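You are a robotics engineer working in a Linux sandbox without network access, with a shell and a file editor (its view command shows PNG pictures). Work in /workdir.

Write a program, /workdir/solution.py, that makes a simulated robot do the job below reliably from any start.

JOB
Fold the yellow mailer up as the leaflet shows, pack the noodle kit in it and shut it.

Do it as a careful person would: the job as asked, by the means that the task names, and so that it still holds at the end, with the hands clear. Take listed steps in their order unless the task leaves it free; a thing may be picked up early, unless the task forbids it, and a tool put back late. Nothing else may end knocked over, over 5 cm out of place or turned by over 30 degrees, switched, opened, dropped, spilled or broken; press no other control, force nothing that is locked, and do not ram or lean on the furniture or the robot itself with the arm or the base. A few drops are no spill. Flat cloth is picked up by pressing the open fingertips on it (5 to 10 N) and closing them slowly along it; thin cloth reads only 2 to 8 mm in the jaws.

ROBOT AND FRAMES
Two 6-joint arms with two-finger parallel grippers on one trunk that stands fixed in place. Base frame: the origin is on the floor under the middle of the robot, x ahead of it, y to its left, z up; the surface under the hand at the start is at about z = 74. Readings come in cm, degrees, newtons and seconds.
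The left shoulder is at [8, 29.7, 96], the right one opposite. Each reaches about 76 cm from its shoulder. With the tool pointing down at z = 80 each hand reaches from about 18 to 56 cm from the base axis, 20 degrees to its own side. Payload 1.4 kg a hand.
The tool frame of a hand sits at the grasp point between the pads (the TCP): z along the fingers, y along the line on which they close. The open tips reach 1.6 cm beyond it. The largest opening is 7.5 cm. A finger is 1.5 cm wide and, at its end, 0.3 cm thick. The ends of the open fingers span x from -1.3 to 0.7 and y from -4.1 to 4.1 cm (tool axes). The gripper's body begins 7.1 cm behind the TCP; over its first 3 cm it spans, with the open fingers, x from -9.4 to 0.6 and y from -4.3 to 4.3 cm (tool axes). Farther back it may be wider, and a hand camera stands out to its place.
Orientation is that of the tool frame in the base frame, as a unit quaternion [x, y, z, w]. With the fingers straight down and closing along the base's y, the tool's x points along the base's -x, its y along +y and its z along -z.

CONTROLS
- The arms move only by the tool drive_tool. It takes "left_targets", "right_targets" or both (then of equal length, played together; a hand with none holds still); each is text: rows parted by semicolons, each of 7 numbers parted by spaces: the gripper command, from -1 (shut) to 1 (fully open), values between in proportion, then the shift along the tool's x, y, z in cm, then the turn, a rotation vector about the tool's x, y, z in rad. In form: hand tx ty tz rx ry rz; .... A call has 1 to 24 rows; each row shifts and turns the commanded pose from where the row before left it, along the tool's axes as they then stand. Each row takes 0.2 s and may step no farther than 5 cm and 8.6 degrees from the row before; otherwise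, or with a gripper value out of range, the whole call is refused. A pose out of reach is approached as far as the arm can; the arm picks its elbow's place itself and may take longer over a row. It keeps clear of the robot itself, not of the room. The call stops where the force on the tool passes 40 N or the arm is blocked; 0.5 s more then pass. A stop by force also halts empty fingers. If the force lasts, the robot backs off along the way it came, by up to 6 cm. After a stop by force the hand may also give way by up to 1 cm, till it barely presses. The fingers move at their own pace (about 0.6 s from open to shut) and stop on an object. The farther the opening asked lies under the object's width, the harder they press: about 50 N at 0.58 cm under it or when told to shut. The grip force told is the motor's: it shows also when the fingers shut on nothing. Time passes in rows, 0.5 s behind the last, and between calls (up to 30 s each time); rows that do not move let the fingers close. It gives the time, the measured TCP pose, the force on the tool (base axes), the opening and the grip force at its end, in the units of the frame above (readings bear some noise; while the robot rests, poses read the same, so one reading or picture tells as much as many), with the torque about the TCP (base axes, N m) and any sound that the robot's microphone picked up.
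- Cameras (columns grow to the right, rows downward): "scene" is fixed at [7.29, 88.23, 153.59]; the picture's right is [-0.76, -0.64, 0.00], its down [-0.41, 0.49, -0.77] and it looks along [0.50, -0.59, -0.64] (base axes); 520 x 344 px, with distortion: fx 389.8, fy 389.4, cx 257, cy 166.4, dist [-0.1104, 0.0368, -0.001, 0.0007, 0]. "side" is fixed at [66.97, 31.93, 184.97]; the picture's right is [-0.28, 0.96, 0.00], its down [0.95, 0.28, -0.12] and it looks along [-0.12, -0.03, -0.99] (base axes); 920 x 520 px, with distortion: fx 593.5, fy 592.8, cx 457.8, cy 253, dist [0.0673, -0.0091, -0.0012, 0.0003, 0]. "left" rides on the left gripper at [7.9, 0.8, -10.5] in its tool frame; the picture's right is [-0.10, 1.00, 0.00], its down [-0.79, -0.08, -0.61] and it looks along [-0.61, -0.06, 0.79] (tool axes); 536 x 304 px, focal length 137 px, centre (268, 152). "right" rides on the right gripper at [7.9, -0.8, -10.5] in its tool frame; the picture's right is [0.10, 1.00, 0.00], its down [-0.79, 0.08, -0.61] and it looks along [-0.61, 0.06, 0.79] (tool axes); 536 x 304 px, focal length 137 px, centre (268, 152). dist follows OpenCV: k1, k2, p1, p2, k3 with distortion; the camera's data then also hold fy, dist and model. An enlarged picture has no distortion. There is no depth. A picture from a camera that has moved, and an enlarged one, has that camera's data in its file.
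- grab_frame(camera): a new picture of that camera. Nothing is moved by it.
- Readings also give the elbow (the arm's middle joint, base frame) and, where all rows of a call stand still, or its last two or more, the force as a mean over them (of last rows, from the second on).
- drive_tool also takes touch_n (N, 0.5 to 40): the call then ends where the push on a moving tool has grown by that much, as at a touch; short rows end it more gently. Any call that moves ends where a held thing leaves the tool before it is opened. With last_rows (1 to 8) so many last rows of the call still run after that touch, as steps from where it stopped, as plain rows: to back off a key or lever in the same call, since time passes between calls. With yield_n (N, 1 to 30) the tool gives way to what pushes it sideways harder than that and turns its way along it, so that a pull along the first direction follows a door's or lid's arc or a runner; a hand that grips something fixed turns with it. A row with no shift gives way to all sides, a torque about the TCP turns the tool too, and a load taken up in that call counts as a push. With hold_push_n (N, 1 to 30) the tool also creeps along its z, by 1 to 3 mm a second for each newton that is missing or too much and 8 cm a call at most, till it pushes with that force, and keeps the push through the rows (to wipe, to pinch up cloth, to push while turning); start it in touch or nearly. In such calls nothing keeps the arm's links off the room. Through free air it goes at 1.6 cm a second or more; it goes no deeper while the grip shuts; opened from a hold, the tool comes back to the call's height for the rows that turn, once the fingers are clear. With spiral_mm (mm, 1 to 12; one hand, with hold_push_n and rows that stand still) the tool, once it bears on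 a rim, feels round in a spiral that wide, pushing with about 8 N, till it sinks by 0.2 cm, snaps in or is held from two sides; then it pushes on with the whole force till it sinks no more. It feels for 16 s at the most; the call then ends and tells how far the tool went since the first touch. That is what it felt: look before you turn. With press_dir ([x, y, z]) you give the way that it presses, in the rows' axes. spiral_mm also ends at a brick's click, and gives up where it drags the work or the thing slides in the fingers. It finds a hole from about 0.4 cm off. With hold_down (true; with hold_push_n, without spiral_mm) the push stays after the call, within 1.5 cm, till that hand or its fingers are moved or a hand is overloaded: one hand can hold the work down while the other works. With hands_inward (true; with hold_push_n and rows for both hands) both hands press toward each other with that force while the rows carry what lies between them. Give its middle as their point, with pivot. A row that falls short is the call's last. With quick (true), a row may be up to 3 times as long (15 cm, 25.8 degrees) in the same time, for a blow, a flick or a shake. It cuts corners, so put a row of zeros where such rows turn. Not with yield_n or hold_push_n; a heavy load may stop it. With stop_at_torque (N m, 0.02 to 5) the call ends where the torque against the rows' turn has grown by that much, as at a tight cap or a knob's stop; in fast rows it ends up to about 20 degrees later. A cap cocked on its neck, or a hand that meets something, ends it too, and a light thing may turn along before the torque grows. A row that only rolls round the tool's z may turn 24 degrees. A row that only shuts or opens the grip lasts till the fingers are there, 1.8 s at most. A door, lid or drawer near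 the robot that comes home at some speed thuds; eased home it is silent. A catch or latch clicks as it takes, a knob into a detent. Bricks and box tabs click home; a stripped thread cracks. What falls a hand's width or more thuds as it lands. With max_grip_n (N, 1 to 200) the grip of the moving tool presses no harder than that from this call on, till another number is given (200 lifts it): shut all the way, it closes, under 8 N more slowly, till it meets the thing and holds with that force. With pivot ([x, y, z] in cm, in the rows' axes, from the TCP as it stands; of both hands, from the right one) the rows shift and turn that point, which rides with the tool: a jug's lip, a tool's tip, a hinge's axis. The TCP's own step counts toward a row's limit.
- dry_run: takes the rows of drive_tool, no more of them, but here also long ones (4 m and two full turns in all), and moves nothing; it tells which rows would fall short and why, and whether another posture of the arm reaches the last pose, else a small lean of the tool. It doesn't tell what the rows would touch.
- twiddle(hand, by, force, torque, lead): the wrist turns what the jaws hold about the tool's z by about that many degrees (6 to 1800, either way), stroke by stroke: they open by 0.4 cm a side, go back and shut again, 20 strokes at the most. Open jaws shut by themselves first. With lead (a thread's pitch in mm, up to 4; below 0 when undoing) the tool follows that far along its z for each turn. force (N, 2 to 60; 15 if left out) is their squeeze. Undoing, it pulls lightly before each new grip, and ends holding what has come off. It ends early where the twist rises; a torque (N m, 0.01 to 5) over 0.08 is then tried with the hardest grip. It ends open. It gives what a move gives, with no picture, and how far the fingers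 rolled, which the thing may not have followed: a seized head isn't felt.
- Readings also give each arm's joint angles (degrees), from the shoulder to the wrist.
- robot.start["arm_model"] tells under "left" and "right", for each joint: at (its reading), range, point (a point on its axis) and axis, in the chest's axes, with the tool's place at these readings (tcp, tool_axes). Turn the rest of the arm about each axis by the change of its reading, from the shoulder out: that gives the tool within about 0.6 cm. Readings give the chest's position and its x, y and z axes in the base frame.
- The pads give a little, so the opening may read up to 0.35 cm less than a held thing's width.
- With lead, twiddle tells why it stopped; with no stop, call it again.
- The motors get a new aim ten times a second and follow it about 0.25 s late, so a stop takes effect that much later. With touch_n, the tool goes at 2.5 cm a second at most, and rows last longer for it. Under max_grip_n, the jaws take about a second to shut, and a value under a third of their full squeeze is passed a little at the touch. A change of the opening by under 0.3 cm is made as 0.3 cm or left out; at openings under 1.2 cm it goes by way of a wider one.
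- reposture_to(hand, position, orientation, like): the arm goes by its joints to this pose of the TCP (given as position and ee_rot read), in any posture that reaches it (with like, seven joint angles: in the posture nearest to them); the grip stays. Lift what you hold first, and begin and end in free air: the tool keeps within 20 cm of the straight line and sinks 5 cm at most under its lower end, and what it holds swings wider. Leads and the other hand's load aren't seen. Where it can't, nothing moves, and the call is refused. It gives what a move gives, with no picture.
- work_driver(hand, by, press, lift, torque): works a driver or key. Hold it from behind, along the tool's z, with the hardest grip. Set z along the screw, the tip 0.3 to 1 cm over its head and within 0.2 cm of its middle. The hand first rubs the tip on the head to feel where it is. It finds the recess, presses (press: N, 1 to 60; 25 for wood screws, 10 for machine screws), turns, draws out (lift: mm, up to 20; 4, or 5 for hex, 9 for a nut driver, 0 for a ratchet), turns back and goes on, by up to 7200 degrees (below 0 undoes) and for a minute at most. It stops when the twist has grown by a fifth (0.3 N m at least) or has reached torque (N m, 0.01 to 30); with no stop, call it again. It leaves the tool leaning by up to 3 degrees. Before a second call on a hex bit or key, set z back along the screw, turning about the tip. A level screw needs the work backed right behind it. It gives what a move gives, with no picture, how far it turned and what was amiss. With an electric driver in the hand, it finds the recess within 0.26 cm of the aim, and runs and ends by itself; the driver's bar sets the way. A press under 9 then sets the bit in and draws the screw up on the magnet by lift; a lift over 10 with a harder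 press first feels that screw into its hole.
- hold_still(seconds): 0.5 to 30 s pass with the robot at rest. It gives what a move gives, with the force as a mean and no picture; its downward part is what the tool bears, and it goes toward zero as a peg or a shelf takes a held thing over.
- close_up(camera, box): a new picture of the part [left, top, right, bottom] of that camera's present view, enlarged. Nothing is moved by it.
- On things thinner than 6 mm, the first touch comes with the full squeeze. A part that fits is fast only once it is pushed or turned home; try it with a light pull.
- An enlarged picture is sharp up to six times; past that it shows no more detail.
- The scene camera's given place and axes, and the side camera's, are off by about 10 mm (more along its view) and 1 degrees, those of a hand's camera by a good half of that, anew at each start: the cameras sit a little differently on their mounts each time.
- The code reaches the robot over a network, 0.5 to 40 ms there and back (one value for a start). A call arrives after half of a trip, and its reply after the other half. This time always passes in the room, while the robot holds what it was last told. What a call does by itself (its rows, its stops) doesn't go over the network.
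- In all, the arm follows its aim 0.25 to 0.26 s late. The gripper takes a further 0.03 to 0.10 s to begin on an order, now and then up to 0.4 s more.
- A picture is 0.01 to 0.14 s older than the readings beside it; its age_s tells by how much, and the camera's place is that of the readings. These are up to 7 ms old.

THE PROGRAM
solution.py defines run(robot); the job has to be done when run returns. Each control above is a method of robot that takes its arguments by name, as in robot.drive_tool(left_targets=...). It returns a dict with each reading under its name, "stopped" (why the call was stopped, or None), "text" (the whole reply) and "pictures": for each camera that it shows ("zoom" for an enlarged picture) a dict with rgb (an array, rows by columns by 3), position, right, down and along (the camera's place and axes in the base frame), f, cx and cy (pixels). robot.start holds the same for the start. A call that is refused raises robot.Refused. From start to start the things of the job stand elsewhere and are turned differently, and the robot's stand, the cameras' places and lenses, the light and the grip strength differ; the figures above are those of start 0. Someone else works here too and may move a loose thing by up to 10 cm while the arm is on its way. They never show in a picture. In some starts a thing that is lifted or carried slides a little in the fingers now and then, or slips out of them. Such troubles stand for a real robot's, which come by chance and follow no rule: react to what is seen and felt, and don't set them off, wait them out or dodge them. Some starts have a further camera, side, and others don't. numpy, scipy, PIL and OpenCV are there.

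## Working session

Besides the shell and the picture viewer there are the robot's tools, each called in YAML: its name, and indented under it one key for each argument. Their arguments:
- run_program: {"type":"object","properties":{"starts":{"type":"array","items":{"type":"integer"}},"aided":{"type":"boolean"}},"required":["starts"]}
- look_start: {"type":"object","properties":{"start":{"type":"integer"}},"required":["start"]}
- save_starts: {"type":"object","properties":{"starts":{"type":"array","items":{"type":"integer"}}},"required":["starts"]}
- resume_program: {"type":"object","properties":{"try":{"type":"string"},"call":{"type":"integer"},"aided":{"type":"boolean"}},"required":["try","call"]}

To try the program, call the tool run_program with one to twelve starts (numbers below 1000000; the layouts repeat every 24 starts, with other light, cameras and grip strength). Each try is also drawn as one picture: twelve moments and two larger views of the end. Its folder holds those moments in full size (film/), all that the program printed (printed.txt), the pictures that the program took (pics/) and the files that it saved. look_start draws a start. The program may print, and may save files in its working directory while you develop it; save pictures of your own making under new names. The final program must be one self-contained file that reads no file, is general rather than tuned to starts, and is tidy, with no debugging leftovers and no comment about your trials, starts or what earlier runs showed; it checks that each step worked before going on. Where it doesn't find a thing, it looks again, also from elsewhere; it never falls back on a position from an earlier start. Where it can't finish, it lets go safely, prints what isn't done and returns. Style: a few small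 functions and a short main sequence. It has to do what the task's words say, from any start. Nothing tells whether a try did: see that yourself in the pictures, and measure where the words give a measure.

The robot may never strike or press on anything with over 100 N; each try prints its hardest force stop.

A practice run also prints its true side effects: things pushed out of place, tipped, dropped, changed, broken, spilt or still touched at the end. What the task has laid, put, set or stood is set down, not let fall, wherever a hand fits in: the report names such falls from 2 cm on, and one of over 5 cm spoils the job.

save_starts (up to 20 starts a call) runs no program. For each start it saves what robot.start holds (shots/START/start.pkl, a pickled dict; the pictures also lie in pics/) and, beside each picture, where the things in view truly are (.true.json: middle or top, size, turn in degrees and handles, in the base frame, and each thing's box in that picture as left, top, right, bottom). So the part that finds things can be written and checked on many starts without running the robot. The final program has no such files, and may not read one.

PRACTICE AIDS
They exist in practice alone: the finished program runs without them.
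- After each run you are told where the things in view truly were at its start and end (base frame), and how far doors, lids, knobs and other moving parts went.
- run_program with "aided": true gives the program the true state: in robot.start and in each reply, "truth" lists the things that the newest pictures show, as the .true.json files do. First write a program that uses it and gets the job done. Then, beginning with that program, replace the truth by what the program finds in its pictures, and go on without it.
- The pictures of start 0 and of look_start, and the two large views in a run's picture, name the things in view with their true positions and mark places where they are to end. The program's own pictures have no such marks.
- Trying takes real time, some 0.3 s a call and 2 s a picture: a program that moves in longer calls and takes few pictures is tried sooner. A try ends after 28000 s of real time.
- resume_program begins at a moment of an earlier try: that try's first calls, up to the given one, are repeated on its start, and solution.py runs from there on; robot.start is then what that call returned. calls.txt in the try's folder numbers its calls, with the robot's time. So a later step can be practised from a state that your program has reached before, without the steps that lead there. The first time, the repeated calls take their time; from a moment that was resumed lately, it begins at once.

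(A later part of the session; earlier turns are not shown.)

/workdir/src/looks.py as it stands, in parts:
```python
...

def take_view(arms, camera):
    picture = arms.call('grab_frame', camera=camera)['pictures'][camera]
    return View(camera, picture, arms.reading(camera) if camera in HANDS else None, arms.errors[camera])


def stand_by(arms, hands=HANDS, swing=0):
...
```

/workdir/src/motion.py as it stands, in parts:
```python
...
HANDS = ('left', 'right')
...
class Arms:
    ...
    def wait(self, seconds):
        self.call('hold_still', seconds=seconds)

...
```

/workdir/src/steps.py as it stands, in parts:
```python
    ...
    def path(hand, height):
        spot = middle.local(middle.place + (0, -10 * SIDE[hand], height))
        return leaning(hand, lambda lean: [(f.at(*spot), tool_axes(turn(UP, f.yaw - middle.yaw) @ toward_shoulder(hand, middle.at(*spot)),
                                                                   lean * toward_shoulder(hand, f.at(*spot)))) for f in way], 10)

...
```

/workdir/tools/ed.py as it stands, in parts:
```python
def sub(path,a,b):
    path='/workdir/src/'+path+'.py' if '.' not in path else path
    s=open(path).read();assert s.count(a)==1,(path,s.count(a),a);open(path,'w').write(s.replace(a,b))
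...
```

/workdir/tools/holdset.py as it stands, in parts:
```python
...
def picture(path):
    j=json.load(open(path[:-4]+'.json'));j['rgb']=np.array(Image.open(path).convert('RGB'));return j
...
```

```bash
cd /workdir && sed -n 360,703p src/steps.py
```

```text
        seat_tabs(arms, hand, root, roll_over(arms, hand, root), lambda: arms.clicks > clicks)


# ---- The kit ----

def kit_grip(kit, tilt):
    """The jaws close across the kit; the tool leans toward the kit's own x."""
    return combined(kit, (1.3 * UP, tool_axes((1, 0), (tilt, 0, 0))))


def plan_kit_grip(kit, goal):
    """The kit, named from its better end, and the tool's tilt with which the right hand takes it to a goal; or None.
    At a propped kit the tool neither stands upright nor lies low, and in the tray it leans away from the lid."""
    ends = sorted((kit[1][:, 0], -kit[1][:, 0]), key=lambda x: -x @ goal.x)
    for x, tilt in product(ends, (25, 35, 40)):
        y, rise = unit(np.cross(UP, x)), np.degrees(np.arcsin(x[2]))
        end = kit[0], turn(x, 5 * (rise > 10)) @ np.stack([x, y, np.cross(x, y)], 1)
        tilt = np.clip(tilt, min(40, rise + 5), rise + 55)
        way = [kit_grip(blend(end, goal.pose, share), tilt) for share in np.linspace(0, 1, 5)]
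        if min(slack('right', pose) for pose in way + [lifted(way[0], 7), lifted(way[-1], 7)]) > 6:
            return end, tilt
    return None


def draw_kit(arms, kit):
    """Draws a kit that is out of the jaws' reach nearer, by a fingertip on the far side of its nearer end."""
    toward = toward_shoulder('right', kit[0])
    along, across, _ = toward @ kit[1]
    spot = kit[0] + kit[1] @ (6.3 * np.sign(along), -1.5 * across, KIT_HEIGHT)
    pose = leaning('right', lambda lean: [(spot + height * UP, tool_axes(np.cross(UP, toward), lean * toward)) for height in (0, 3)], 25)[0]
    arms.gap['right'] = 0
    arms.travel({'right': lifted(pose, 2)}, 8)
    tip, axes = arms.feel_down({'right': lifted(pose, 1)})['right']
    arms.move('right', [loaded('right', (tip + way * toward, axes), -7 * UP) for way in np.arange(0, 10.1, .5)])
    angles(arms, 'drawn', hands=['right'])  #dev
    arms.move('right', [arms.pose('right'), lifted(arms.pose('right'), 8)])


def holds_kit(arms):
    return KIT_HEIGHT - .5 < arms.width('right') < KIT_WIDTH + .6 and 'left the tool' not in str(arms.reply['stopped'])


def shut_on_kit(arms, grip):
    """Lowers the open jaws round the kit and shuts them gently. Tells whether they hold it."""
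    if not arms.lower('right', grip):
        return False
    arms.move('right', [grip, (*grip, 0), grip, grip], step=2, max_grip_n=12)
    angles(arms, 'kit gripped', hands=['right'])  #dev
    return holds_kit(arms)


def grip_kit(arms, spot, goal):
    """Finds the kit and takes it in the right hand. Gives its pose and the tool's tilt.
    A kit that is propped up is first laid flat at the goal."""
    for _ in range(6):
        kit = find_kit(arms, spot)
        spot, plan = kit[0], plan_kit_grip(kit, goal)
        if plan is None:
            draw_kit(arms, kit)
            spot = spot + 10 * toward_shoulder('right', spot)
            continue
        grip = kit_grip(*plan)
        arms.gap['right'] = WIDEST
        arms.travel({'right': lifted(grip, 5)}, OVER_LID)
        if shut_on_kit(arms, grip):
            if not is_propped(kit):
                return plan
            with suppress(Trouble):
                carry_kit(arms, *plan, goal, 8)
            put_kit(arms, goal, plan[1])
            spot = goal.place
        leave_kit(arms)
    raise Trouble('the noodle kit could not be gripped')


def leave_kit(arms):
    pose = arms.aim('right')
    arms.move('right', [pose, (*lifted(pose, .1), WIDEST), lifted(pose, .1), lifted(pose, 10.5)], step=1.5)


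def carry_kit(arms, kit, tilt, goal, height):
    arms.move('right', [lifted(kit_grip(blend(kit, goal.pose, share), tilt), height) for share in np.linspace(0, 1, 5)], step=2)


def put_kit(arms, goal, tilt):
    """Sets the kit down at a goal, if the hand still has it."""
    grip = kit_grip(goal.pose, tilt)
    if holds_kit(arms):
        if np.linalg.norm((arms.aim('right')[0] - grip[0])[:2]) > 4:
            arms.travel({'right': lifted(grip, 8)}, 15)
        arms.lower('right', grip)


def set_kit_aside(arms):
    """Clears the table for the blank. The kit is carried just above the table."""
    kit, tilt = grip_kit(arms, vec(50, -15, TABLE_Z), KIT_REST)
    carry_kit(arms, kit, tilt, KIT_REST, .9)
    put_kit(arms, KIT_REST, tilt)
    leave_kit(arms)


def kit_is_aside(arms):
    return np.linalg.norm(find_kit(arms, KIT_REST.place)[0] - KIT_REST.place) < 5


def seen_hold(arms, hold):
    """The tool's pose in the frame of the held kit, which may have slid a little in the jaws.
    What is red beyond its far end belongs to the room."""
    guess, view = combined(arms.pose('right'), relative((np.zeros(3), np.eye(3)), hold)), take_view(arms, 'right')
    far_end = view.pixels(guess[0] + guess[1] @ (-KIT_LENGTH / 2, 0, KIT_HEIGHT))
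    view.proof['red'][int(far_end[1]) + 1:] = -.3
    kit = holds_kit(arms) and match_kit([view], guess, (1, 0, 1, 8, 0), .2)
    if not kit or np.linalg.norm(kit[0] - guess[0]) > 3 or kit[1][:, 2] @ guess[1][:, 2] < cos(15):
        raise Trouble('the noodle kit has slipped')
    return relative(arms.pose('right'), kit)


def lower_into_tray(mailer, hold):
    """Takes the held kit in over the right side and down, with an eye on both the kit and the mailer."""
    def held_at(along, height):
        f = mailer.frame
        return combined((f.at(along, -.3, height), turn(f.x, 8) @ f.axes), seen)

    arms, seen = mailer.arms, hold
    for along in (24, -.4, -.4):
        mailer.look(hands=['left'])
        arms.move('right', [lifted(arms.aim('right'), max(0, TABLE_Z + 8 - arms.aim('right')[0][2])), held_at(along, 8.3)], step=2)
        seen = seen_hold(arms, hold)
    if not arms.lower('right', held_at(-.4, 2.7)):
        raise Trouble('the noodle kit does not go in')
    angles(arms, 'kit over', hands=['right']);true_kit(arms)  #dev
    seen_hold(arms, hold)
    arms.lower('right', held_at(-.4, .3))


def seen_in_tray(mailer):
    """The kit's place in the mailer's frame, if it is seen to lie in the tray."""
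    arms, f = mailer.arms, mailer.look()
    for lean in (4, 18):
        arms.travel({'right': (f.at(0, -1.5, 13), tool_axes(f.x, lean * f.x - 10 * f.y))}, OVER_LID)
        kit = match_kit([take_view(arms, 'right')], (f.at(0, -.5), f.axes), (1, 1.5, 1, 8, 6))
        if kit and (np.abs(f.local(kit[0])) < (2.5, 4.5, 1.6)).all():
            return tuple(f.local(kit[0])[:2])
    return None


def centre_kit(mailer):
    """Shifts a kit that lies toward one side of the tray to the middle, so that a wing can pass either end."""
    def grip(along, height):
        return kit_grip((f.at(along, place[1], height), turn(f.x, 8) @ f.axes), 25)

    arms, place, f = mailer.arms, seen_in_tray(mailer), mailer.frame
    if place and abs(place[0]) > .5:
        arms.move('right', [grip(place[0], 7)])
        if shut_on_kit(arms, grip(place[0], .3)):
            arms.move('right', [grip(place[0], 1.2), grip(0, 1.2)], step=.5)
            arms.lower('right', grip(0, .3))
        leave_kit(arms)
        angles(arms, 'kit centred', hands=['right']);true_kit(arms)  #dev


def pack_kit(mailer):
    arms, f = mailer.arms, bring_home(mailer)
    beside = Frame(*f.at(24, -1)[:2], f.yaw)
    kit, tilt = grip_kit(arms, KIT_REST.place, beside)
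    try:
        carry_kit(arms, kit, tilt, beside, .9 if np.linalg.norm(kit[0] - f.place) > 18 else 8)
        lower_into_tray(mailer, relative(kit_grip(kit, tilt), kit))
    except Trouble:
        note('  trouble, kit goes back:', __import__('sys').exc_info()[1])  #dev
        put_kit(arms, beside, tilt)
    leave_kit(arms)
    angles(arms, 'kit in', hands=['right']);true_kit(arms)  #dev
    centre_kit(mailer)


def kit_is_packed(mailer):
    place = seen_in_tray(mailer)
    stand_by(mailer.arms)
    return place is not None


# ---- The lid ----

def crease_wings(mailer):
    """Both hands pinch a wing and twist it forward."""
    def grip(hand, wing):
        return wing_grip(f, hand, wing)

    arms, f = mailer.arms, bring_home(mailer)
    arms.gap.update(left=6, right=6)
    arms.travel({hand: lifted(backed(grip(hand, 0), 3), 3) for hand in HANDS}, 19)
    arms.move_both({hand: [grip(hand, 0), (*grip(hand, 0), 0), grip(hand, 0)] for hand in HANDS}, max_grip_n=25)
    angles(arms, 'wings pinched', hands=HANDS)  #dev
    arms.move_both({hand: [lifted(grip(hand, wing), -.3) for wing in range(10, 101, 10)] for hand in HANDS})
    arms.wait(3)
    angles(arms, 'wings in', hands=HANDS)  #dev
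    arms.move_both({hand: [grip(hand, 85), grip(hand, 70), grip(hand, 55), (*grip(hand, 55), 4), backed(grip(hand, 55), 6)] for hand in HANDS})


# A wing is pressed in by rows of (the jaws' place across the lid, the rear fingertip's room behind it, opening).
WING_PRESS = [(17.5, 1.5, 3.2), (13.6, 1.5, 3.5), (12.5, 1.5, 4.6), (11.5, 1.6, 5.4), (10, 1.6, 5.5), (8.5, 1.4, 4.9),
              (6.5, .5, 3.5), (5.2, .3, 3.2), (5.2, .1, 2.7)]


def press_wing(mailer, hand):
    """Folds a wing nearly flat against the lid, so that it springs back to about a right angle."""
    def jaws(x, behind, gap):
        return f.at(x * SIDE[hand], 6.6 + behind - gap / 2, 14.3), tool_axes(SIDE[hand] * f.x, 62 * SIDE[hand] * f.x), gap

    arms = mailer.arms
    with holding_wall(mailer, other(hand)) as f:
        arms.gap[hand] = WING_PRESS[0][2]
        arms.travel({hand: jaws(*WING_PRESS[0])}, 16)
        arms.move(hand, [jaws(*row) for row in WING_PRESS], step=1)
        arms.wait(8)
        angles(arms, 'pressed', hands=[hand], cam=hand)  #dev
        arms.move(hand, [jaws(5.2, 1.2, 4.4), jaws(16.5, 1.2, 4.4)], step=2)


def crease_tuck(mailer):
    def grip(tuck, lid, sink=0.):
        pose = swung((f.at(1, 6.6, 20.9), tool_axes(f.x, 28 * f.x)), f.at(0, 6.6, 19.25), f.x, tuck)
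        tip, axes = swung(lifted(pose, -sink), f.at(0, 6.6, 6.3), f.x, lid)
        return tip + trailing, axes

    arms, f, trailing = mailer.arms, bring_home(mailer), 0
    arms.gap['right'] = 6
    arms.travel({'right': backed(grip(15, 0), 5.5)}, OVER_LID)
    arms.move('right', [backed(grip(15, 0), 1)])
    trailing = arms.lag('right')
    shut_on_card(arms, 'right', [grip(15, 0)])
    angles(arms, 'tuck pinched', hands=['right'])  #dev
    arms.move('right', [grip(tuck, -tuck / 4.4, 1.2) for tuck in range(30, 111, 10)])
    arms.wait(10)
    angles(arms, 'tuck over', hands=['right'])  #dev
    arms.move('right', [grip(80, -5, .7), grip(60, 15, .7), grip(60, 5), (*grip(60, 5), 4), backed(grip(60, 5), 6)])


def shut_lid(mailer):
    """Takes the lid's front crease between the fingertips, leads the tuck flap in behind the front wall,
    then presses the lid home with the rear fingertip."""
    def way(angle):
        return cos(angle) * UP - sin(angle) * f.y

    def astride(lid, tuck, spare=0.):
        lean = max(0, lid - 30)
        front = hinge + 12.95 * way(lid) + 3.5 * way(lid + tuck)
        gap = 3.5 * sin(tuck) / cos(lid - lean) + spare
        return front + gap / 2 * way(lean - 90), turn(f.x, lean) @ tool_axes(f.x, 35 * f.x), gap

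    def on_lid(lid, lean=0, gap=WIDEST):
        return hinge + 9.2 * way(lid) - gap / 2 * way(lean - 90), turn(f.x, lean) @ tool_axes(f.x, 35 * f.x), gap

    arms, f = mailer.arms, bring_home(mailer) if mailer.folds.get('lid', 0) < 20 else mailer.frame
    hinge, lid, tuck = f.at(1.5, 6.6, 6.8), mailer.folds.get('lid', 0), mailer.folds['tuck']
    first = astride(lid, tuck, 1.5)
    arms.gap['right'] = first[2]
    arms.travel({'right': backed(first, 2)}, OVER_LID)
    rows = [(lid, tuck, 1.5), (min(lid, 55), max(tuck, 100), .7), (np.clip(lid, 15, 55), 112)]
    for row in rows + [(angle, 120) for angle in (30, 45, 55, 62, 69) if angle >= min(lid, 55)] + [(75, 115)]:
        arms.follow('right', [astride(*row)], step=1, max_grip_n=15)
        angles(arms, str(np.round(row)), hands=['right'], cam='scene')  #dev
    arms.follow('right', [on_lid(76, 25, 4.8), on_lid(78)], step=1)
    angles(arms, 'opened', hands=['right'], cam='scene')  #dev
    trailing = arms.lag('right')
    for lid in range(82, 101, 2):
        tip, axes, _ = on_lid(lid)
        arms.move('right', [(tip + trailing, axes)], step=1)
        angles(arms, 'press %d' % lid, hands=['right'], cam='scene')  #dev
        if lid > 86 and arms.force('right')[2] > 10:
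            break
    arms.wait(20)
    arms.move('right', [lifted(arms.aim('right'), 8)], step=1.5)


# ---- The job ----

def attempt(arms, what, step, done, tries=5):
    """Does a step until it is seen to have worked."""
    for _ in range(tries):
        try:
            step()
        except Trouble:
            note('  trouble in', what, __import__('sys').exc_info()[1])  #dev
            let_go(arms)
        if done():
            return
    raise Trouble(what)


def fold(mailer, step, wanted, others=()):
    """Works on creases until each stands at its wanted angle at least. Others give meanwhile and come to about their angle."""
    def done():
        mailer.look({**{name: least + 12 for name, least in wanted.items()}, **dict(others)})
        return all(mailer.folds[name] > least for name, least in wanted.items())

    attempt(mailer.arms, 'not folded: ' + ', '.join(wanted), step, done)


def lock_side(mailer, hand):
    def done():
        mailer.look(locked)
        return mailer.arms.clicks > clicks

    clicks, locked = mailer.arms.clicks, {f'{hand} side': 90, f'{hand} rim': 88, f'{hand} liner': 92, 'back': 88}
    attempt(mailer.arms, f'the {hand} side is not locked', partial(roll_side, mailer, hand), done)
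    mailer.folds.update(locked)


def fold_tray(mailer):
    fold(mailer, partial(raise_ends, mailer), {'back': 4, 'front': 12})
    fold(mailer, partial(fold_back_wall, mailer), {'back': 72}, {'lid': 0, 'left back ear': -10, 'right back ear': -10})
    fold(mailer, partial(fold_front_wall, mailer), {'front': 68})
    for hand in HANDS[::-1]:
        fold(mailer, partial(fold_ears, mailer, hand), {f'{hand} front ear': 72, f'{hand} back ear': 72}, {'back': 80})
    for hand in HANDS:
        fold(mailer, partial(raise_side, mailer, hand), {f'{hand} side': 22}, {'back': 80})
    for hand in HANDS:
        lock_side(mailer, hand)


def fold_lid(mailer):
    fold(mailer, partial(crease_wings, mailer), {'left wing': 38, 'right wing': 38})
    for hand in HANDS[::-1]:
        fold(mailer, partial(press_wing, mailer, hand), {f'{hand} wing': 66})
    fold(mailer, partial(crease_tuck, mailer), {'tuck': 45})
    fold(mailer, partial(shut_lid, mailer), {'lid': 80, 'tuck': 78})


def run(robot):
    arms = Arms(robot)
    try:
        mailer = Mailer(arms, calibrate(arms))
        mailer = resumed(mailer)  #dev
        attempt(arms, 'the noodle kit is in the way', partial(set_kit_aside, arms), partial(kit_is_aside, arms))
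        fold_tray(mailer)
        attempt(arms, 'the noodle kit is not packed', partial(pack_kit, mailer), partial(kit_is_packed, mailer))
        fold_lid(mailer)
        print('The noodle kit is packed and the mailer is shut.')
    except Trouble as trouble:
        note('TROUBLE', trouble)  #dev
        let_go(arms)
        print(f'The job is not finished; {trouble}.')
```

```bash
cd /workdir && python3 - <<'EOF'
import sys; sys.path.insert(0,'tools')
from ed import *
sub('looks','''def take_view(arms, camera):
    picture''','''def take_view(arms, camera):
    """A new picture. A wrist swings for a moment after a move, so its camera is first let come to rest."""
    if camera in HANDS:
        arms.wait(.5)
    picture''')
EOF
cat src/dev.py; cat src/vision.py | sed -n 1,225p; ./mk.sh none
```

```text
np.set_printoptions(precision=2,suppress=True,linewidth=200)
import pickle
_LOG=open('log.txt','w')
def note(*a):
    _LOG.write(' '.join(('%.2f'%x if isinstance(x,float) else str(x)) for x in a)+'\n');_LOG.flush()
VERBOSE=False;TRUTH={};NCALL=[0];QUIET=False
NAMES={'front wall':'front','back wall':'back','tuck flap':'tuck','lid wing':'wing','outer wall':'side','wall top':'rim','inner wall':'liner'}
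def myname(n):
    n=n.replace('yellow mailer ','')
    for a,b in NAMES.items(): n=n.replace(a,b)
    return n
def ab(n): return ''.join(w[0].upper() for w in n.split()[:-1])+n.split()[-1][:2]
_call=Arms.call
def _dcall(self,control,**k):
    r=_call(self,control,**k);NCALL[0]+=1
    for t in r.get('truth',[]) or []: TRUTH[myname(t['name'])]=dict(t,at=NCALL[0])
    extra=[l for l in r['text'].split('\n') if not l.startswith(('stops so','stopped in','time','left_','right_','chest','left joints','right joints'))]
    if control in('grab_frame','close_up') and 'heard' in r['text']: note('  !heard in picture',r['text'])
    if control not in('grab_frame','close_up') and (extra or r['stopped']): note('  !#%d'%NCALL[0],r['stopped'] or '',*extra)
    for h in HANDS:
        if control=='drive_tool' and h+'_targets' in k:
            q=np.array(r[h+'_joint angles']);mine=np.degrees(joints(h,self.reading(h)))
            if abs(q[3]-mine[2])>6 or q[3]<30 or VERBOSE=='q': note('  !posture #%d'%NCALL[0],h,q,mine.round())
    return r
QOFF=0
Arms.call=_dcall
def true_frame():
    m=TRUTH['yellow mailer'];return Frame(m['centre'][0],m['centre'][1],m['yaw'])
LAST={};SIDECAM=[True]
def angles(arms,tag='',cam='side',hands=(),full=False):
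    if QUIET or 'truth' not in arms.robot.start: return note(f'#{NCALL[0]} {tag}',*['%s w%.2f'%(h[0],arms.width(h)) for h in hands])
    if cam=='side' and SIDECAM[0]:
        try: r=arms.call('grab_frame',camera=cam)
        except Trouble: SIDECAM[0]=False
    if cam!='side' or not SIDECAM[0]: r=arms.call('grab_frame',camera='scene' if cam=='side' else cam)
    m=TRUTH['yellow mailer']
    now={ab(myname(t['name'])):t['now'] for t in r['truth'] if 'now' in t}
    M=(*m['centre'][:2],m['yaw'],m['tilt']);txt=''
    if 'M' not in LAST or np.abs(np.subtract(M,LAST['M'])).max()>.25 or full: txt='M(%.1f %.1f %d %d) '%M;LAST['M']=M
    for k in sorted(now):
        if abs(now[k]-LAST.get(k,0))>1.5 or (full and abs(now[k])>1.5): txt+=f'{k}={now[k]:.0f} ';LAST[k]=now[k]
    note(f'#{NCALL[0]} {tag}:',txt,*[state(arms,h) for h in hands])
    return true_frame()
def state(arms,h):
    f=true_frame();p=arms.pose(h)[0];s=lambda v,n=1:'('+' '.join('%.*f'%(n,x) for x in v)+')'
    return '| %s%s lag%s F%s'%(h[0],s(f.local(p)),s(arms.lag(h)@f.axes),s(f.axes.T@arms.force(h),0))+(' w%.2f'%arms.width(h) if arms.width(h)>.01 else '')
def compare(arms,v,folds,share):
    est=dict(zip(folds,v[3:]))
    if 'yellow mailer' not in TRUTH: return note(f'#{NCALL[0]} LOOK %.2f (%.1f %.1f %.0f)'%(share,*v[:3]),*['%s=%.0f'%(ab(n),a) for n,a in est.items()])
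    f=true_frame();m=TRUTH['yellow mailer'];old=lambda t:'?' if t['at']<NCALL[0]-3 else ''
    note(f'#{NCALL[0]} LOOK %.2f (%.1f %.1f %.0f) err(%.1f %.1f %.1f)%s'%(share,*v[:3],*(v[:2]-f.place[:2]),wrap(v[2]-f.yaw),old(m)),
         *['%s=%.0f/%.0f%s'%(ab(n),est.get(n,0),t['now'],old(t)) for n,t in sorted(TRUTH.items()) if 'now' in t and (abs(est.get(n,0)-t['now'])>4 or abs(t['now']-LAST.get('L'+n,0))>3)])
    for n,t in TRUTH.items():
        if 'now' in t: LAST['L'+n]=t['now']
CHEAT=False
def keep(m,views,expected):
    if 'yellow mailer' in TRUTH:
        f=true_frame();pickle.dump(dict(views=[(v.name,v.picture,v.reading) for v in views],errors=m.arms.errors,frame=(*m.frame.place[:2],m.frame.yaw),folds=m.folds,expected=expected,
            true=(*f.place[:2],f.yaw),now={n:(t['now'],NCALL[0]-t['at']) for n,t in TRUTH.items() if 'now' in t}),open(f'look{NCALL[0]}.pkl','wb'))
def keep_kit(views,middle,span):
    pickle.dump(dict(views=[(v.name,v.picture,v.reading) for v in views],errors=ST['m'].arms.errors if 'm' in ST else None,middle=middle,span=span,kit=TRUTH.get('noodle kit'),age=NCALL[0]-TRUTH.get('noodle kit',{'at':0})['at'],mailer=TRUTH.get('yellow mailer')),open(f'kit{NCALL[0]}.pkl','wb')) if 'truth' in ST['m'].arms.robot.start else None
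def compare_kit(pose,v,score,area,margin):
    k=TRUTH.get('noodle kit');c=pose[0]+1.9*pose[1][:,2];yaw=np.degrees(np.arctan2(pose[1][1,0],pose[1][0,0]))
    note(f'#{NCALL[0]} KIT',c.round(1),round(yaw),'pitch',round(np.degrees(np.arcsin(-pose[1][2,0]))),'fit',v.round(1),'score %d/%d'%(score,area),*(['err',(c-k['centre']).round(1),round(wrap(2*(yaw-k['yaw']))/2),'tilt',k.get('tilt')] if k else []))
_move=Arms.move_both
def _dmove(self,paths,*a,**k):
    for h,p in paths.items():
        s=[slack(h,x) if x[0][2]<TABLE_Z+25 else 99 for x in p];i=int(np.argmin(s))
        if s[i]<1: note('  !slack #%d'%NCALL[0],h,'%d/%d'%(i,len(p)),round(s[i]),np.degrees(joints(h,p[i])).round(),p[i][0].round())
    return _move(self,paths,*a,**k)
Arms.move_both=_dmove
def sync(arms):
    for h in HANDS: arms.command_afresh(h)
def peek(arms,cam,point,half=24):
    p=arms.call('grab_frame',camera=cam)['pictures'][cam];d=point-vec(*p['position'])
    u=p['cx']+p['f']*(d@p['right'])/(d@p['along']);v=p['cy']+p['f']*(d@p['down'])/(d@p['along'])
    return arms.call('close_up',camera=cam,box=[int(u-half*1.5),int(v-half),int(u+half*1.5),int(v+half)])
def true_kit(arms,cam='right'):
    if 'truth' not in arms.robot.start: return
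    _=arms.call('grab_frame',camera=cam);m=TRUTH['noodle kit'];k=Frame(m['centre'][0],m['centre'][1],m['yaw'])
    note('kit',m['centre'],m['yaw'],m.get('tilt'),'seen' if m['at']==NCALL[0] else 'STALE','local',true_frame().local(k.place),wrap(2*(k.yaw-true_frame().yaw))/2);return k
def checkpoint(mailer,tag):
    """Saves what a resumed run needs."""
    a=mailer.arms;note(f'== {tag} @{NCALL[0]} t={a.reply["time"]:.0f}')
    pickle.dump((a.errors,a.command,a.gap,(*mailer.frame.place[:2],mailer.frame.yaw),mailer.folds),open(f'cp{NCALL[0]}.pkl','wb'))
def restore(robot,table):
    import base64
    after,b64=table[min(table,key=lambda t:abs(t-robot.start['time']))]
    errors,command,gap,f,folds=pickle.loads(base64.b64decode(b64))
    arms=Arms(robot);arms.errors,arms.command,arms.gap=errors,command,gap;m=Mailer(arms,Frame(*f));m.folds=folds;return m,after
TAGS=['calibrated','aside','raise','back','front','right ears','left ears','left up','right up','left side','right side','pack','wings','right wing','left wing','tuck','shut']
ST={'i':0,'from':0,'depth':0};_attempt,_calibrate,_run=attempt,calibrate,run
class Enough(Exception): pass
def calibrate(arms):
    if not RESUME: return _calibrate(arms)
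    m,after=restore(arms.robot,RESUME);arms.errors,arms.command,arms.gap=m.arms.errors,m.arms.command,m.arms.gap
    ST['folds']=m.folds;ST['from']=TAGS.index({'place':'aside'}.get(after,after));return m.frame
def resumed(m):
    m.folds=ST.get('folds',{});ST['m']=m
    if not RESUME: checkpoint(m,'calibrated')
    if 'experiment' in globals(): experiment(m);raise Enough
    return m
def attempt(arms,what,step,done,tries=5):
    if ST['depth']: return _attempt(arms,what,step,done,tries)
    ST['i']+=1
    if ST['i']<=ST['from']: return
    ST['depth']=1;_attempt(arms,what,step,done,TRIES or tries);ST['depth']=0
    checkpoint(ST['m'],TAGS[ST['i']])
    if TAGS[ST['i']]==UNTIL: raise Enough
def run(robot):
    try: _run(robot)
    except Enough: pass
    except Exception:
        import traceback;note(traceback.format_exc())


# ---- What the things look like ----

def both_sides(outline):
    return outline + [(-x, y) for x, y in outline[::-1]]


def both_ends(outline):
    return outline + [(x, -y) for x, y in outline[::-1]]


def blank_panels():
    """Each panel of the flat blank as (the panel that it hangs on, a point of its crease, its way out, its outline)."""
    panels = {
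        'base': (None, (0, 6.6), (0, -1), both_sides([(10.59, -6.6), (10.59, 6.6)])),
        'front': ('base', (0, -6.6), (0, -1), both_sides([(.4, -11.85), (.9, -12.3), (1.05, -12.82), (10.34, -12.82), (10.34, -6.6)])),
        'back': ('base', (0, 6.6), (0, 1), both_sides([(10.34, 6.6), (10.34, 12.82)])),
        'lid': ('back', (0, 12.82), (0, 1), both_sides([(9.76, 12.82), (9.76, 25.77)])),
        'tuck': ('lid', (0, 25.77), (0, 1), both_sides([(9.3, 25.77), (9.3, 29.3), (8.7, 30.7), (7.3, 31.32)]))}
    ear = [(10.34, 6.84), (16.1, 6.84), (16.45, 7.17), (16.45, 11.1), (14.04, 12.39), (10.34, 12.68)]
    wing = [(9.76, 13), (10.4, 13.1), (11.4, 13.6), (12.88, 15), (14.04, 16.65), (15.06, 18.47), (15.06, 23.32), (9.76, 25.25)]
    for hand, side in SIDE.items():
        for name, parent, outline in [
                ('front ear', 'front', [(x, -y) for x, y in ear]), ('back ear', 'back', ear), ('wing', 'lid', wing),
                ('side', 'base', both_ends([(10.59, 6.7), (16.77, 6.7)])),
                ('rim', hand + ' side', both_ends([(16.77, 6.42), (17.26, 6.42)])),
                ('liner', hand + ' rim', both_ends([(17.26, 6.42), (23.2, 6.1)]))]:
            outline = [(side * x, y) for x, y in outline]
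            panels[f'{hand} {name}'] = parent, outline[0], (side, 0), outline
    return panels


def rim_points(corners):
    """Points about a centimetre apart round a polygon; its corners are among them."""
    return np.concatenate([np.linspace(a, b, int(np.linalg.norm(b - a)) + 1, endpoint=False)
                           for a, b in zip(corners, np.roll(corners, -1, 0))])


SIDE = {'left': -1, 'right': 1}
PANELS = blank_panels()
RIMS = {name: rim_points(np.array([(x, y, 0.) for x, y in panel[3]])) for name, panel in PANELS.items()}


def mailer_faces(folds):
    """The mailer's panels in its own frame, with the creases folded by the given degrees.
    While the back crease is only a little bent, the lid lies flat and the base stands off the table."""
    folds = {**folds, 'base': folds['back'] if 0 < folds.get('back', 0) < 25 else 0}
    placed = {None: (np.eye(3), .1 * UP)}
    for name, (parent, (x, y), (dx, dy), _) in PANELS.items():
        axes, shift = placed[parent]
        folded = axes @ turn((dy, -dx, 0), folds.get(name, 0))
        placed[name] = folded, shift + (axes - folded) @ vec(x, y, 0)
    return [RIMS[name] @ placed[name][0].T + placed[name][1] for name in PANELS]


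KIT_LENGTH, KIT_WIDTH, KIT_HEIGHT, KIT_STRIPE = 17., 5.6, 3.8, .25


def kit_faces():
    """The red of the kit's top and long sides and the pale stripe on its top, each running anticlockwise as seen from outside."""
    x, y, z = KIT_LENGTH / 2, KIT_WIDTH / 2, KIT_HEIGHT
    near, low = KIT_STRIPE * KIT_WIDTH - y, KIT_STRIPE * KIT_HEIGHT
    return [rim_points(np.array(corners)) for corners in (
        [(-x, near, z), (x, near, z), (x, y, z), (-x, y, z)],
        [(-x, -y, low), (x, -y, low), (x, -y, z), (-x, -y, z)], [(x, y, low), (-x, y, low), (-x, y, z), (x, y, z)],
        [(-x, -y, z), (x, -y, z), (x, near, z), (-x, near, z)])]


class View:
    """A picture with its camera."""

    def __init__(self, name, picture, reading, errors):
        self.name, self.picture, self.reading = name, picture, reading
        self.correct(errors)
        self.rgb = cv2.GaussianBlur(picture['rgb'].astype(np.float32), (0, 0), .7)
        red, green, blue = np.moveaxis(self.rgb + 2, 2, 0)
        self.yellow = (green > 1.7 * blue) & (red < 1.8 * green) & (green > 25)
        printed = ((red > 1.6 * green) & (green < 1.7 * blue) & (red > 35)).astype(np.uint8)
        printed = cv2.morphologyEx(printed, cv2.MORPH_CLOSE, np.ones((3, 3)))
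        self.red = np.zeros(printed.shape, np.uint8)
        for patch in cv2.findContours(printed, cv2.RETR_EXTERNAL, cv2.CHAIN_APPROX_SIMPLE)[0]:
            cv2.fillConvexPoly(self.red, cv2.convexHull(patch), 1)
        self.red = self.red > 0
        light, slope = blue / np.percentile(blue, 85), np.hypot(*np.gradient(np.log(red + green + 16)))
        self.plain = (light > .3) | self.yellow | self.red
        pale = np.clip(2.5 * light - .8, 0, 1) * ~(self.yellow | self.red)
        lettered = cv2.blur(pale * np.clip(slope / .04, 0, 1), (3, 3))
        proof = {'yellow': 1.6 * self.yellow - .6 * self.plain, 'red': self.red - .6 * (pale + self.yellow), 'stripe': 2 * lettered - .5}
        self.proof = {colour: image.astype(np.float32) for colour, image in proof.items()}
        inner = cv2.erode(self.yellow.astype(np.uint8), np.ones((3, 3))) > 0
        grain = np.median(slope[inner]) if inner.any() else 1
        self.relief = inner * (np.clip((slope - grain) / (grain + .025), 0, 1) - .25)

    def correct(self, errors):
        """Puts the camera where it truly is; the last six errors are those of its mount."""
        place, axes = vec(*self.picture['position']), np.stack([self.picture[key] for key in ('right', 'down', 'along')], 1)
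        if self.name in HANDS:
            tip, tool = corrected(self.name, self.reading, errors)
            spin = tool @ self.reading[1].T
            place, axes = tip + spin @ (place - self.reading[0]), spin @ axes
        self.place, self.axes = place + axes @ errors[9:12], axes @ rotation(errors[12:])

    def pixels(self, points):
        picture = self.picture
        local = (points - self.place) @ self.axes
        x, y = np.moveaxis(np.clip(local[..., :2] / np.maximum(local[..., 2:], .5), -9, 9), -1, 0)
        k1, k2, p1, p2, _ = picture.get('dist', np.zeros(5))
        square = np.minimum(x * x + y * y, 2)
        scale = 1 + k1 * square + k2 * square ** 2
        x, y = x * scale + 2 * p1 * x * y + p2 * (square + 2 * x * x), y * scale + 2 * p2 * x * y + p1 * (square + 2 * y * y)
        return np.stack([picture['cx'] - .5 + picture['f'] * x, picture['cy'] - .5 + picture.get('fy', picture['f']) * y], -1)

    def sample(self, image, pixels):
        """An image's values at pixels given as a table; 0 outside the picture."""
        return cv2.remap(image.astype(np.float32), pixels.astype(np.float32), None, cv2.INTER_LINEAR)

    def drawn(self, faces, colour):
        """The pixels that the faces cover; the kit's show from outside only."""
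        mask = np.zeros(self.yellow.shape, np.uint8)
        for face in faces:
            corners = np.round(16 * self.pixels(face)).astype(np.int32)
            if colour == 'yellow' or cv2.contourArea(corners, oriented=True) < 0:
                cv2.fillPoly(mask, [corners], 1, shift=4)
        return mask

    def inner_edges(self, faces):
        """How well the rims of the faces that are in sight fall on changes of shade within the yellow."""
        rims = np.zeros(self.yellow.shape, np.uint8)
        for face in sorted(faces, key=lambda face: -np.linalg.norm(face.mean(0) - self.place)):
            corners = [np.round(16 * self.pixels(face)).astype(np.int32)]
            cv2.fillPoly(rims, corners, 0, shift=4)
            cv2.polylines(rims, corners, True, 1, 2, shift=4)
        return self.relief[rims > 0].sum()

    def outline(self, faces, colour, reach):
        """Looks for the colour's edge across the faces' silhouette. Gives the numbers of the points that have one,
        their normals and where it lies, and how many points should have one."""
        rims = [self.pixels(face) for face in faces]
        points = np.concatenate(rims)
        along = np.concatenate([np.roll(rim, -1, 0) - np.roll(rim, 1, 0) for rim in rims])
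        normals = along[:, ::-1] * (1, -1) / (np.linalg.norm(along, axis=1, keepdims=True) + 1e-9)
        across = lambda offsets: points[:, None] + normals[:, None] * offsets[:, None]
        covered = self.sample(self.drawn(faces, colour), across(vec(-3.5, -2, 2, 3.5))).reshape(-1, 2, 2).mean(2)
        normals *= np.sign(covered[:, :1] - covered[:, 1:])
        silhouette = np.abs(covered[:, 0] - covered[:, 1]) > .9
        offsets = np.arange(-reach - 2, reach + 2.1, .5)
        tint = self.rgb @ {'yellow': vec(0, 1, -1), 'red': vec(1, -1.3, 0)}[colour]
        proof, tint = (self.sample(image, across(offsets)) for image in (self.proof[colour], tint))
        drop = np.clip(tint[:, 3:-5] - tint[:, 5:-3], 0, None) * (proof[:, :-8] > .4) * (proof[:, 8:] < -.3)
        offsets = offsets[4:-4]
        peak = offsets[np.argmax(drop / (1 + (offsets / reach) ** 2), 1)]
        weight = drop ** 2 * (np.abs(offsets - peak[:, None]) < 1.6)
        found = np.flatnonzero(silhouette & (weight.sum(1) > 0))
        shift = weight[found] @ offsets / weight[found].sum(1)
        in_sight = self.sample(self.plain, across(np.arange(-3., 4))).min(1) > .5
        return found, normals[found], points[found] + shift[:, None] * normals[found], (silhouette & in_sight).sum()


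def fit(views, colour, arrange, guess, spread, reaches=(14, 9, 5, 3, 3)):
    """Finds the values with which the silhouettes of the faces that arrange gives lie on the colour's edges.
    Gives the values and the share of the silhouettes that agrees."""
    guess = values = vec(*guess)
    for reach in reaches:
        faces = arrange(values)
        edges = [view.outline(faces, colour, reach) for view in views]

        def misses(trial):
            points = np.concatenate(arrange(trial))
            return np.concatenate([((view.pixels(points[found]) - spots) * normals).sum(1)
                                   for view, (found, normals, spots, _) in zip(views, edges)])

        def costs(trial):
            miss, scale = misses(trial), reach / 4
            return np.r_[np.sign(miss) * scale * np.sqrt(np.log1p((miss / scale) ** 2)), (trial - guess) / spread]

        values = least_squares(costs, values, x_scale=spread, max_nfev=6).x
    return values, (np.abs(misses(values)) < 1.8).sum() / max(30, sum(edge[3] for edge in edges))


def search(views, colour, faces, xs, ys, yaws):
    """The best of a grid of frames for the faces, by how much of them falls on their colour."""
    points = np.concatenate([face.mean(0) + share * (face[start::2 * len(faces) // 4 + 1] - face.mean(0)) for face in faces
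                             for start, share in ((0, .9), (4, .5))])
    places = np.array([(x, y, TABLE_Z) for x in xs for y in ys])
    scores = [sum(view.sample(view.proof[colour], view.pixels(places[:, None] + points @ turn(UP, yaw).T)).mean(1)
                  for view in views) for yaw in yaws]
    yaw, place = np.unravel_index(np.argmax(scores), np.shape(scores))
    return Frame(*places[place, :2], yaws[yaw])


def cover(views, colour, faces):
    """Grows with each pixel of their colour that the faces cover and falls with each of another."""
    return sum(cv2.sumElems(view.proof[colour] * view.drawn(faces, colour))[0] for view in views)


def climb(score, guess, steps):
    """The values near a guess that score best."""
    values = vec(*guess)
    for size in (1, .5, .2):
        simplex = np.vstack([values, values + size * np.diag(steps)])
        values = minimize(lambda v: -score(v), values, method='Nelder-Mead', options=dict(initial_simplex=simplex, xatol=.03, fatol=3)).x
    return values


ARM_SPREAD = np.r_[np.radians([1, 1, 1, 4, 2, 2]), .3, .3, .3, .8, .5, .9, np.radians([.5, .5, .5])]
SCENE_SPREAD = np.r_[1, 1, 2, np.radians([1, 1, 1])]


def fit_errors(views, frame):
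    """Finds the errors of both arms and their cameras and of the scene camera from views of the flat blank.
    Gives them, the blank's frame and the share of its silhouettes that agrees."""
    flat = mailer_faces({})

    def errors(values):
        return {'left': values[3:18], 'right': values[18:33], 'scene': np.r_[np.zeros(9), values[33:]]}

    def arrange(values):
        for view in views:
            view.correct(errors(values)[view.name])
        return Frame(*values[:3]).carry(flat)

    spread = np.r_[9, 9, 20, ARM_SPREAD, ARM_SPREAD, SCENE_SPREAD] / 6
    values, share = fit(views, 'yellow', arrange, np.r_[frame.place[:2], frame.yaw, np.zeros(36)], spread, (25, 18, 12, 8, 5, 4))
    return errors(values), Frame(*values[:3]), share
```

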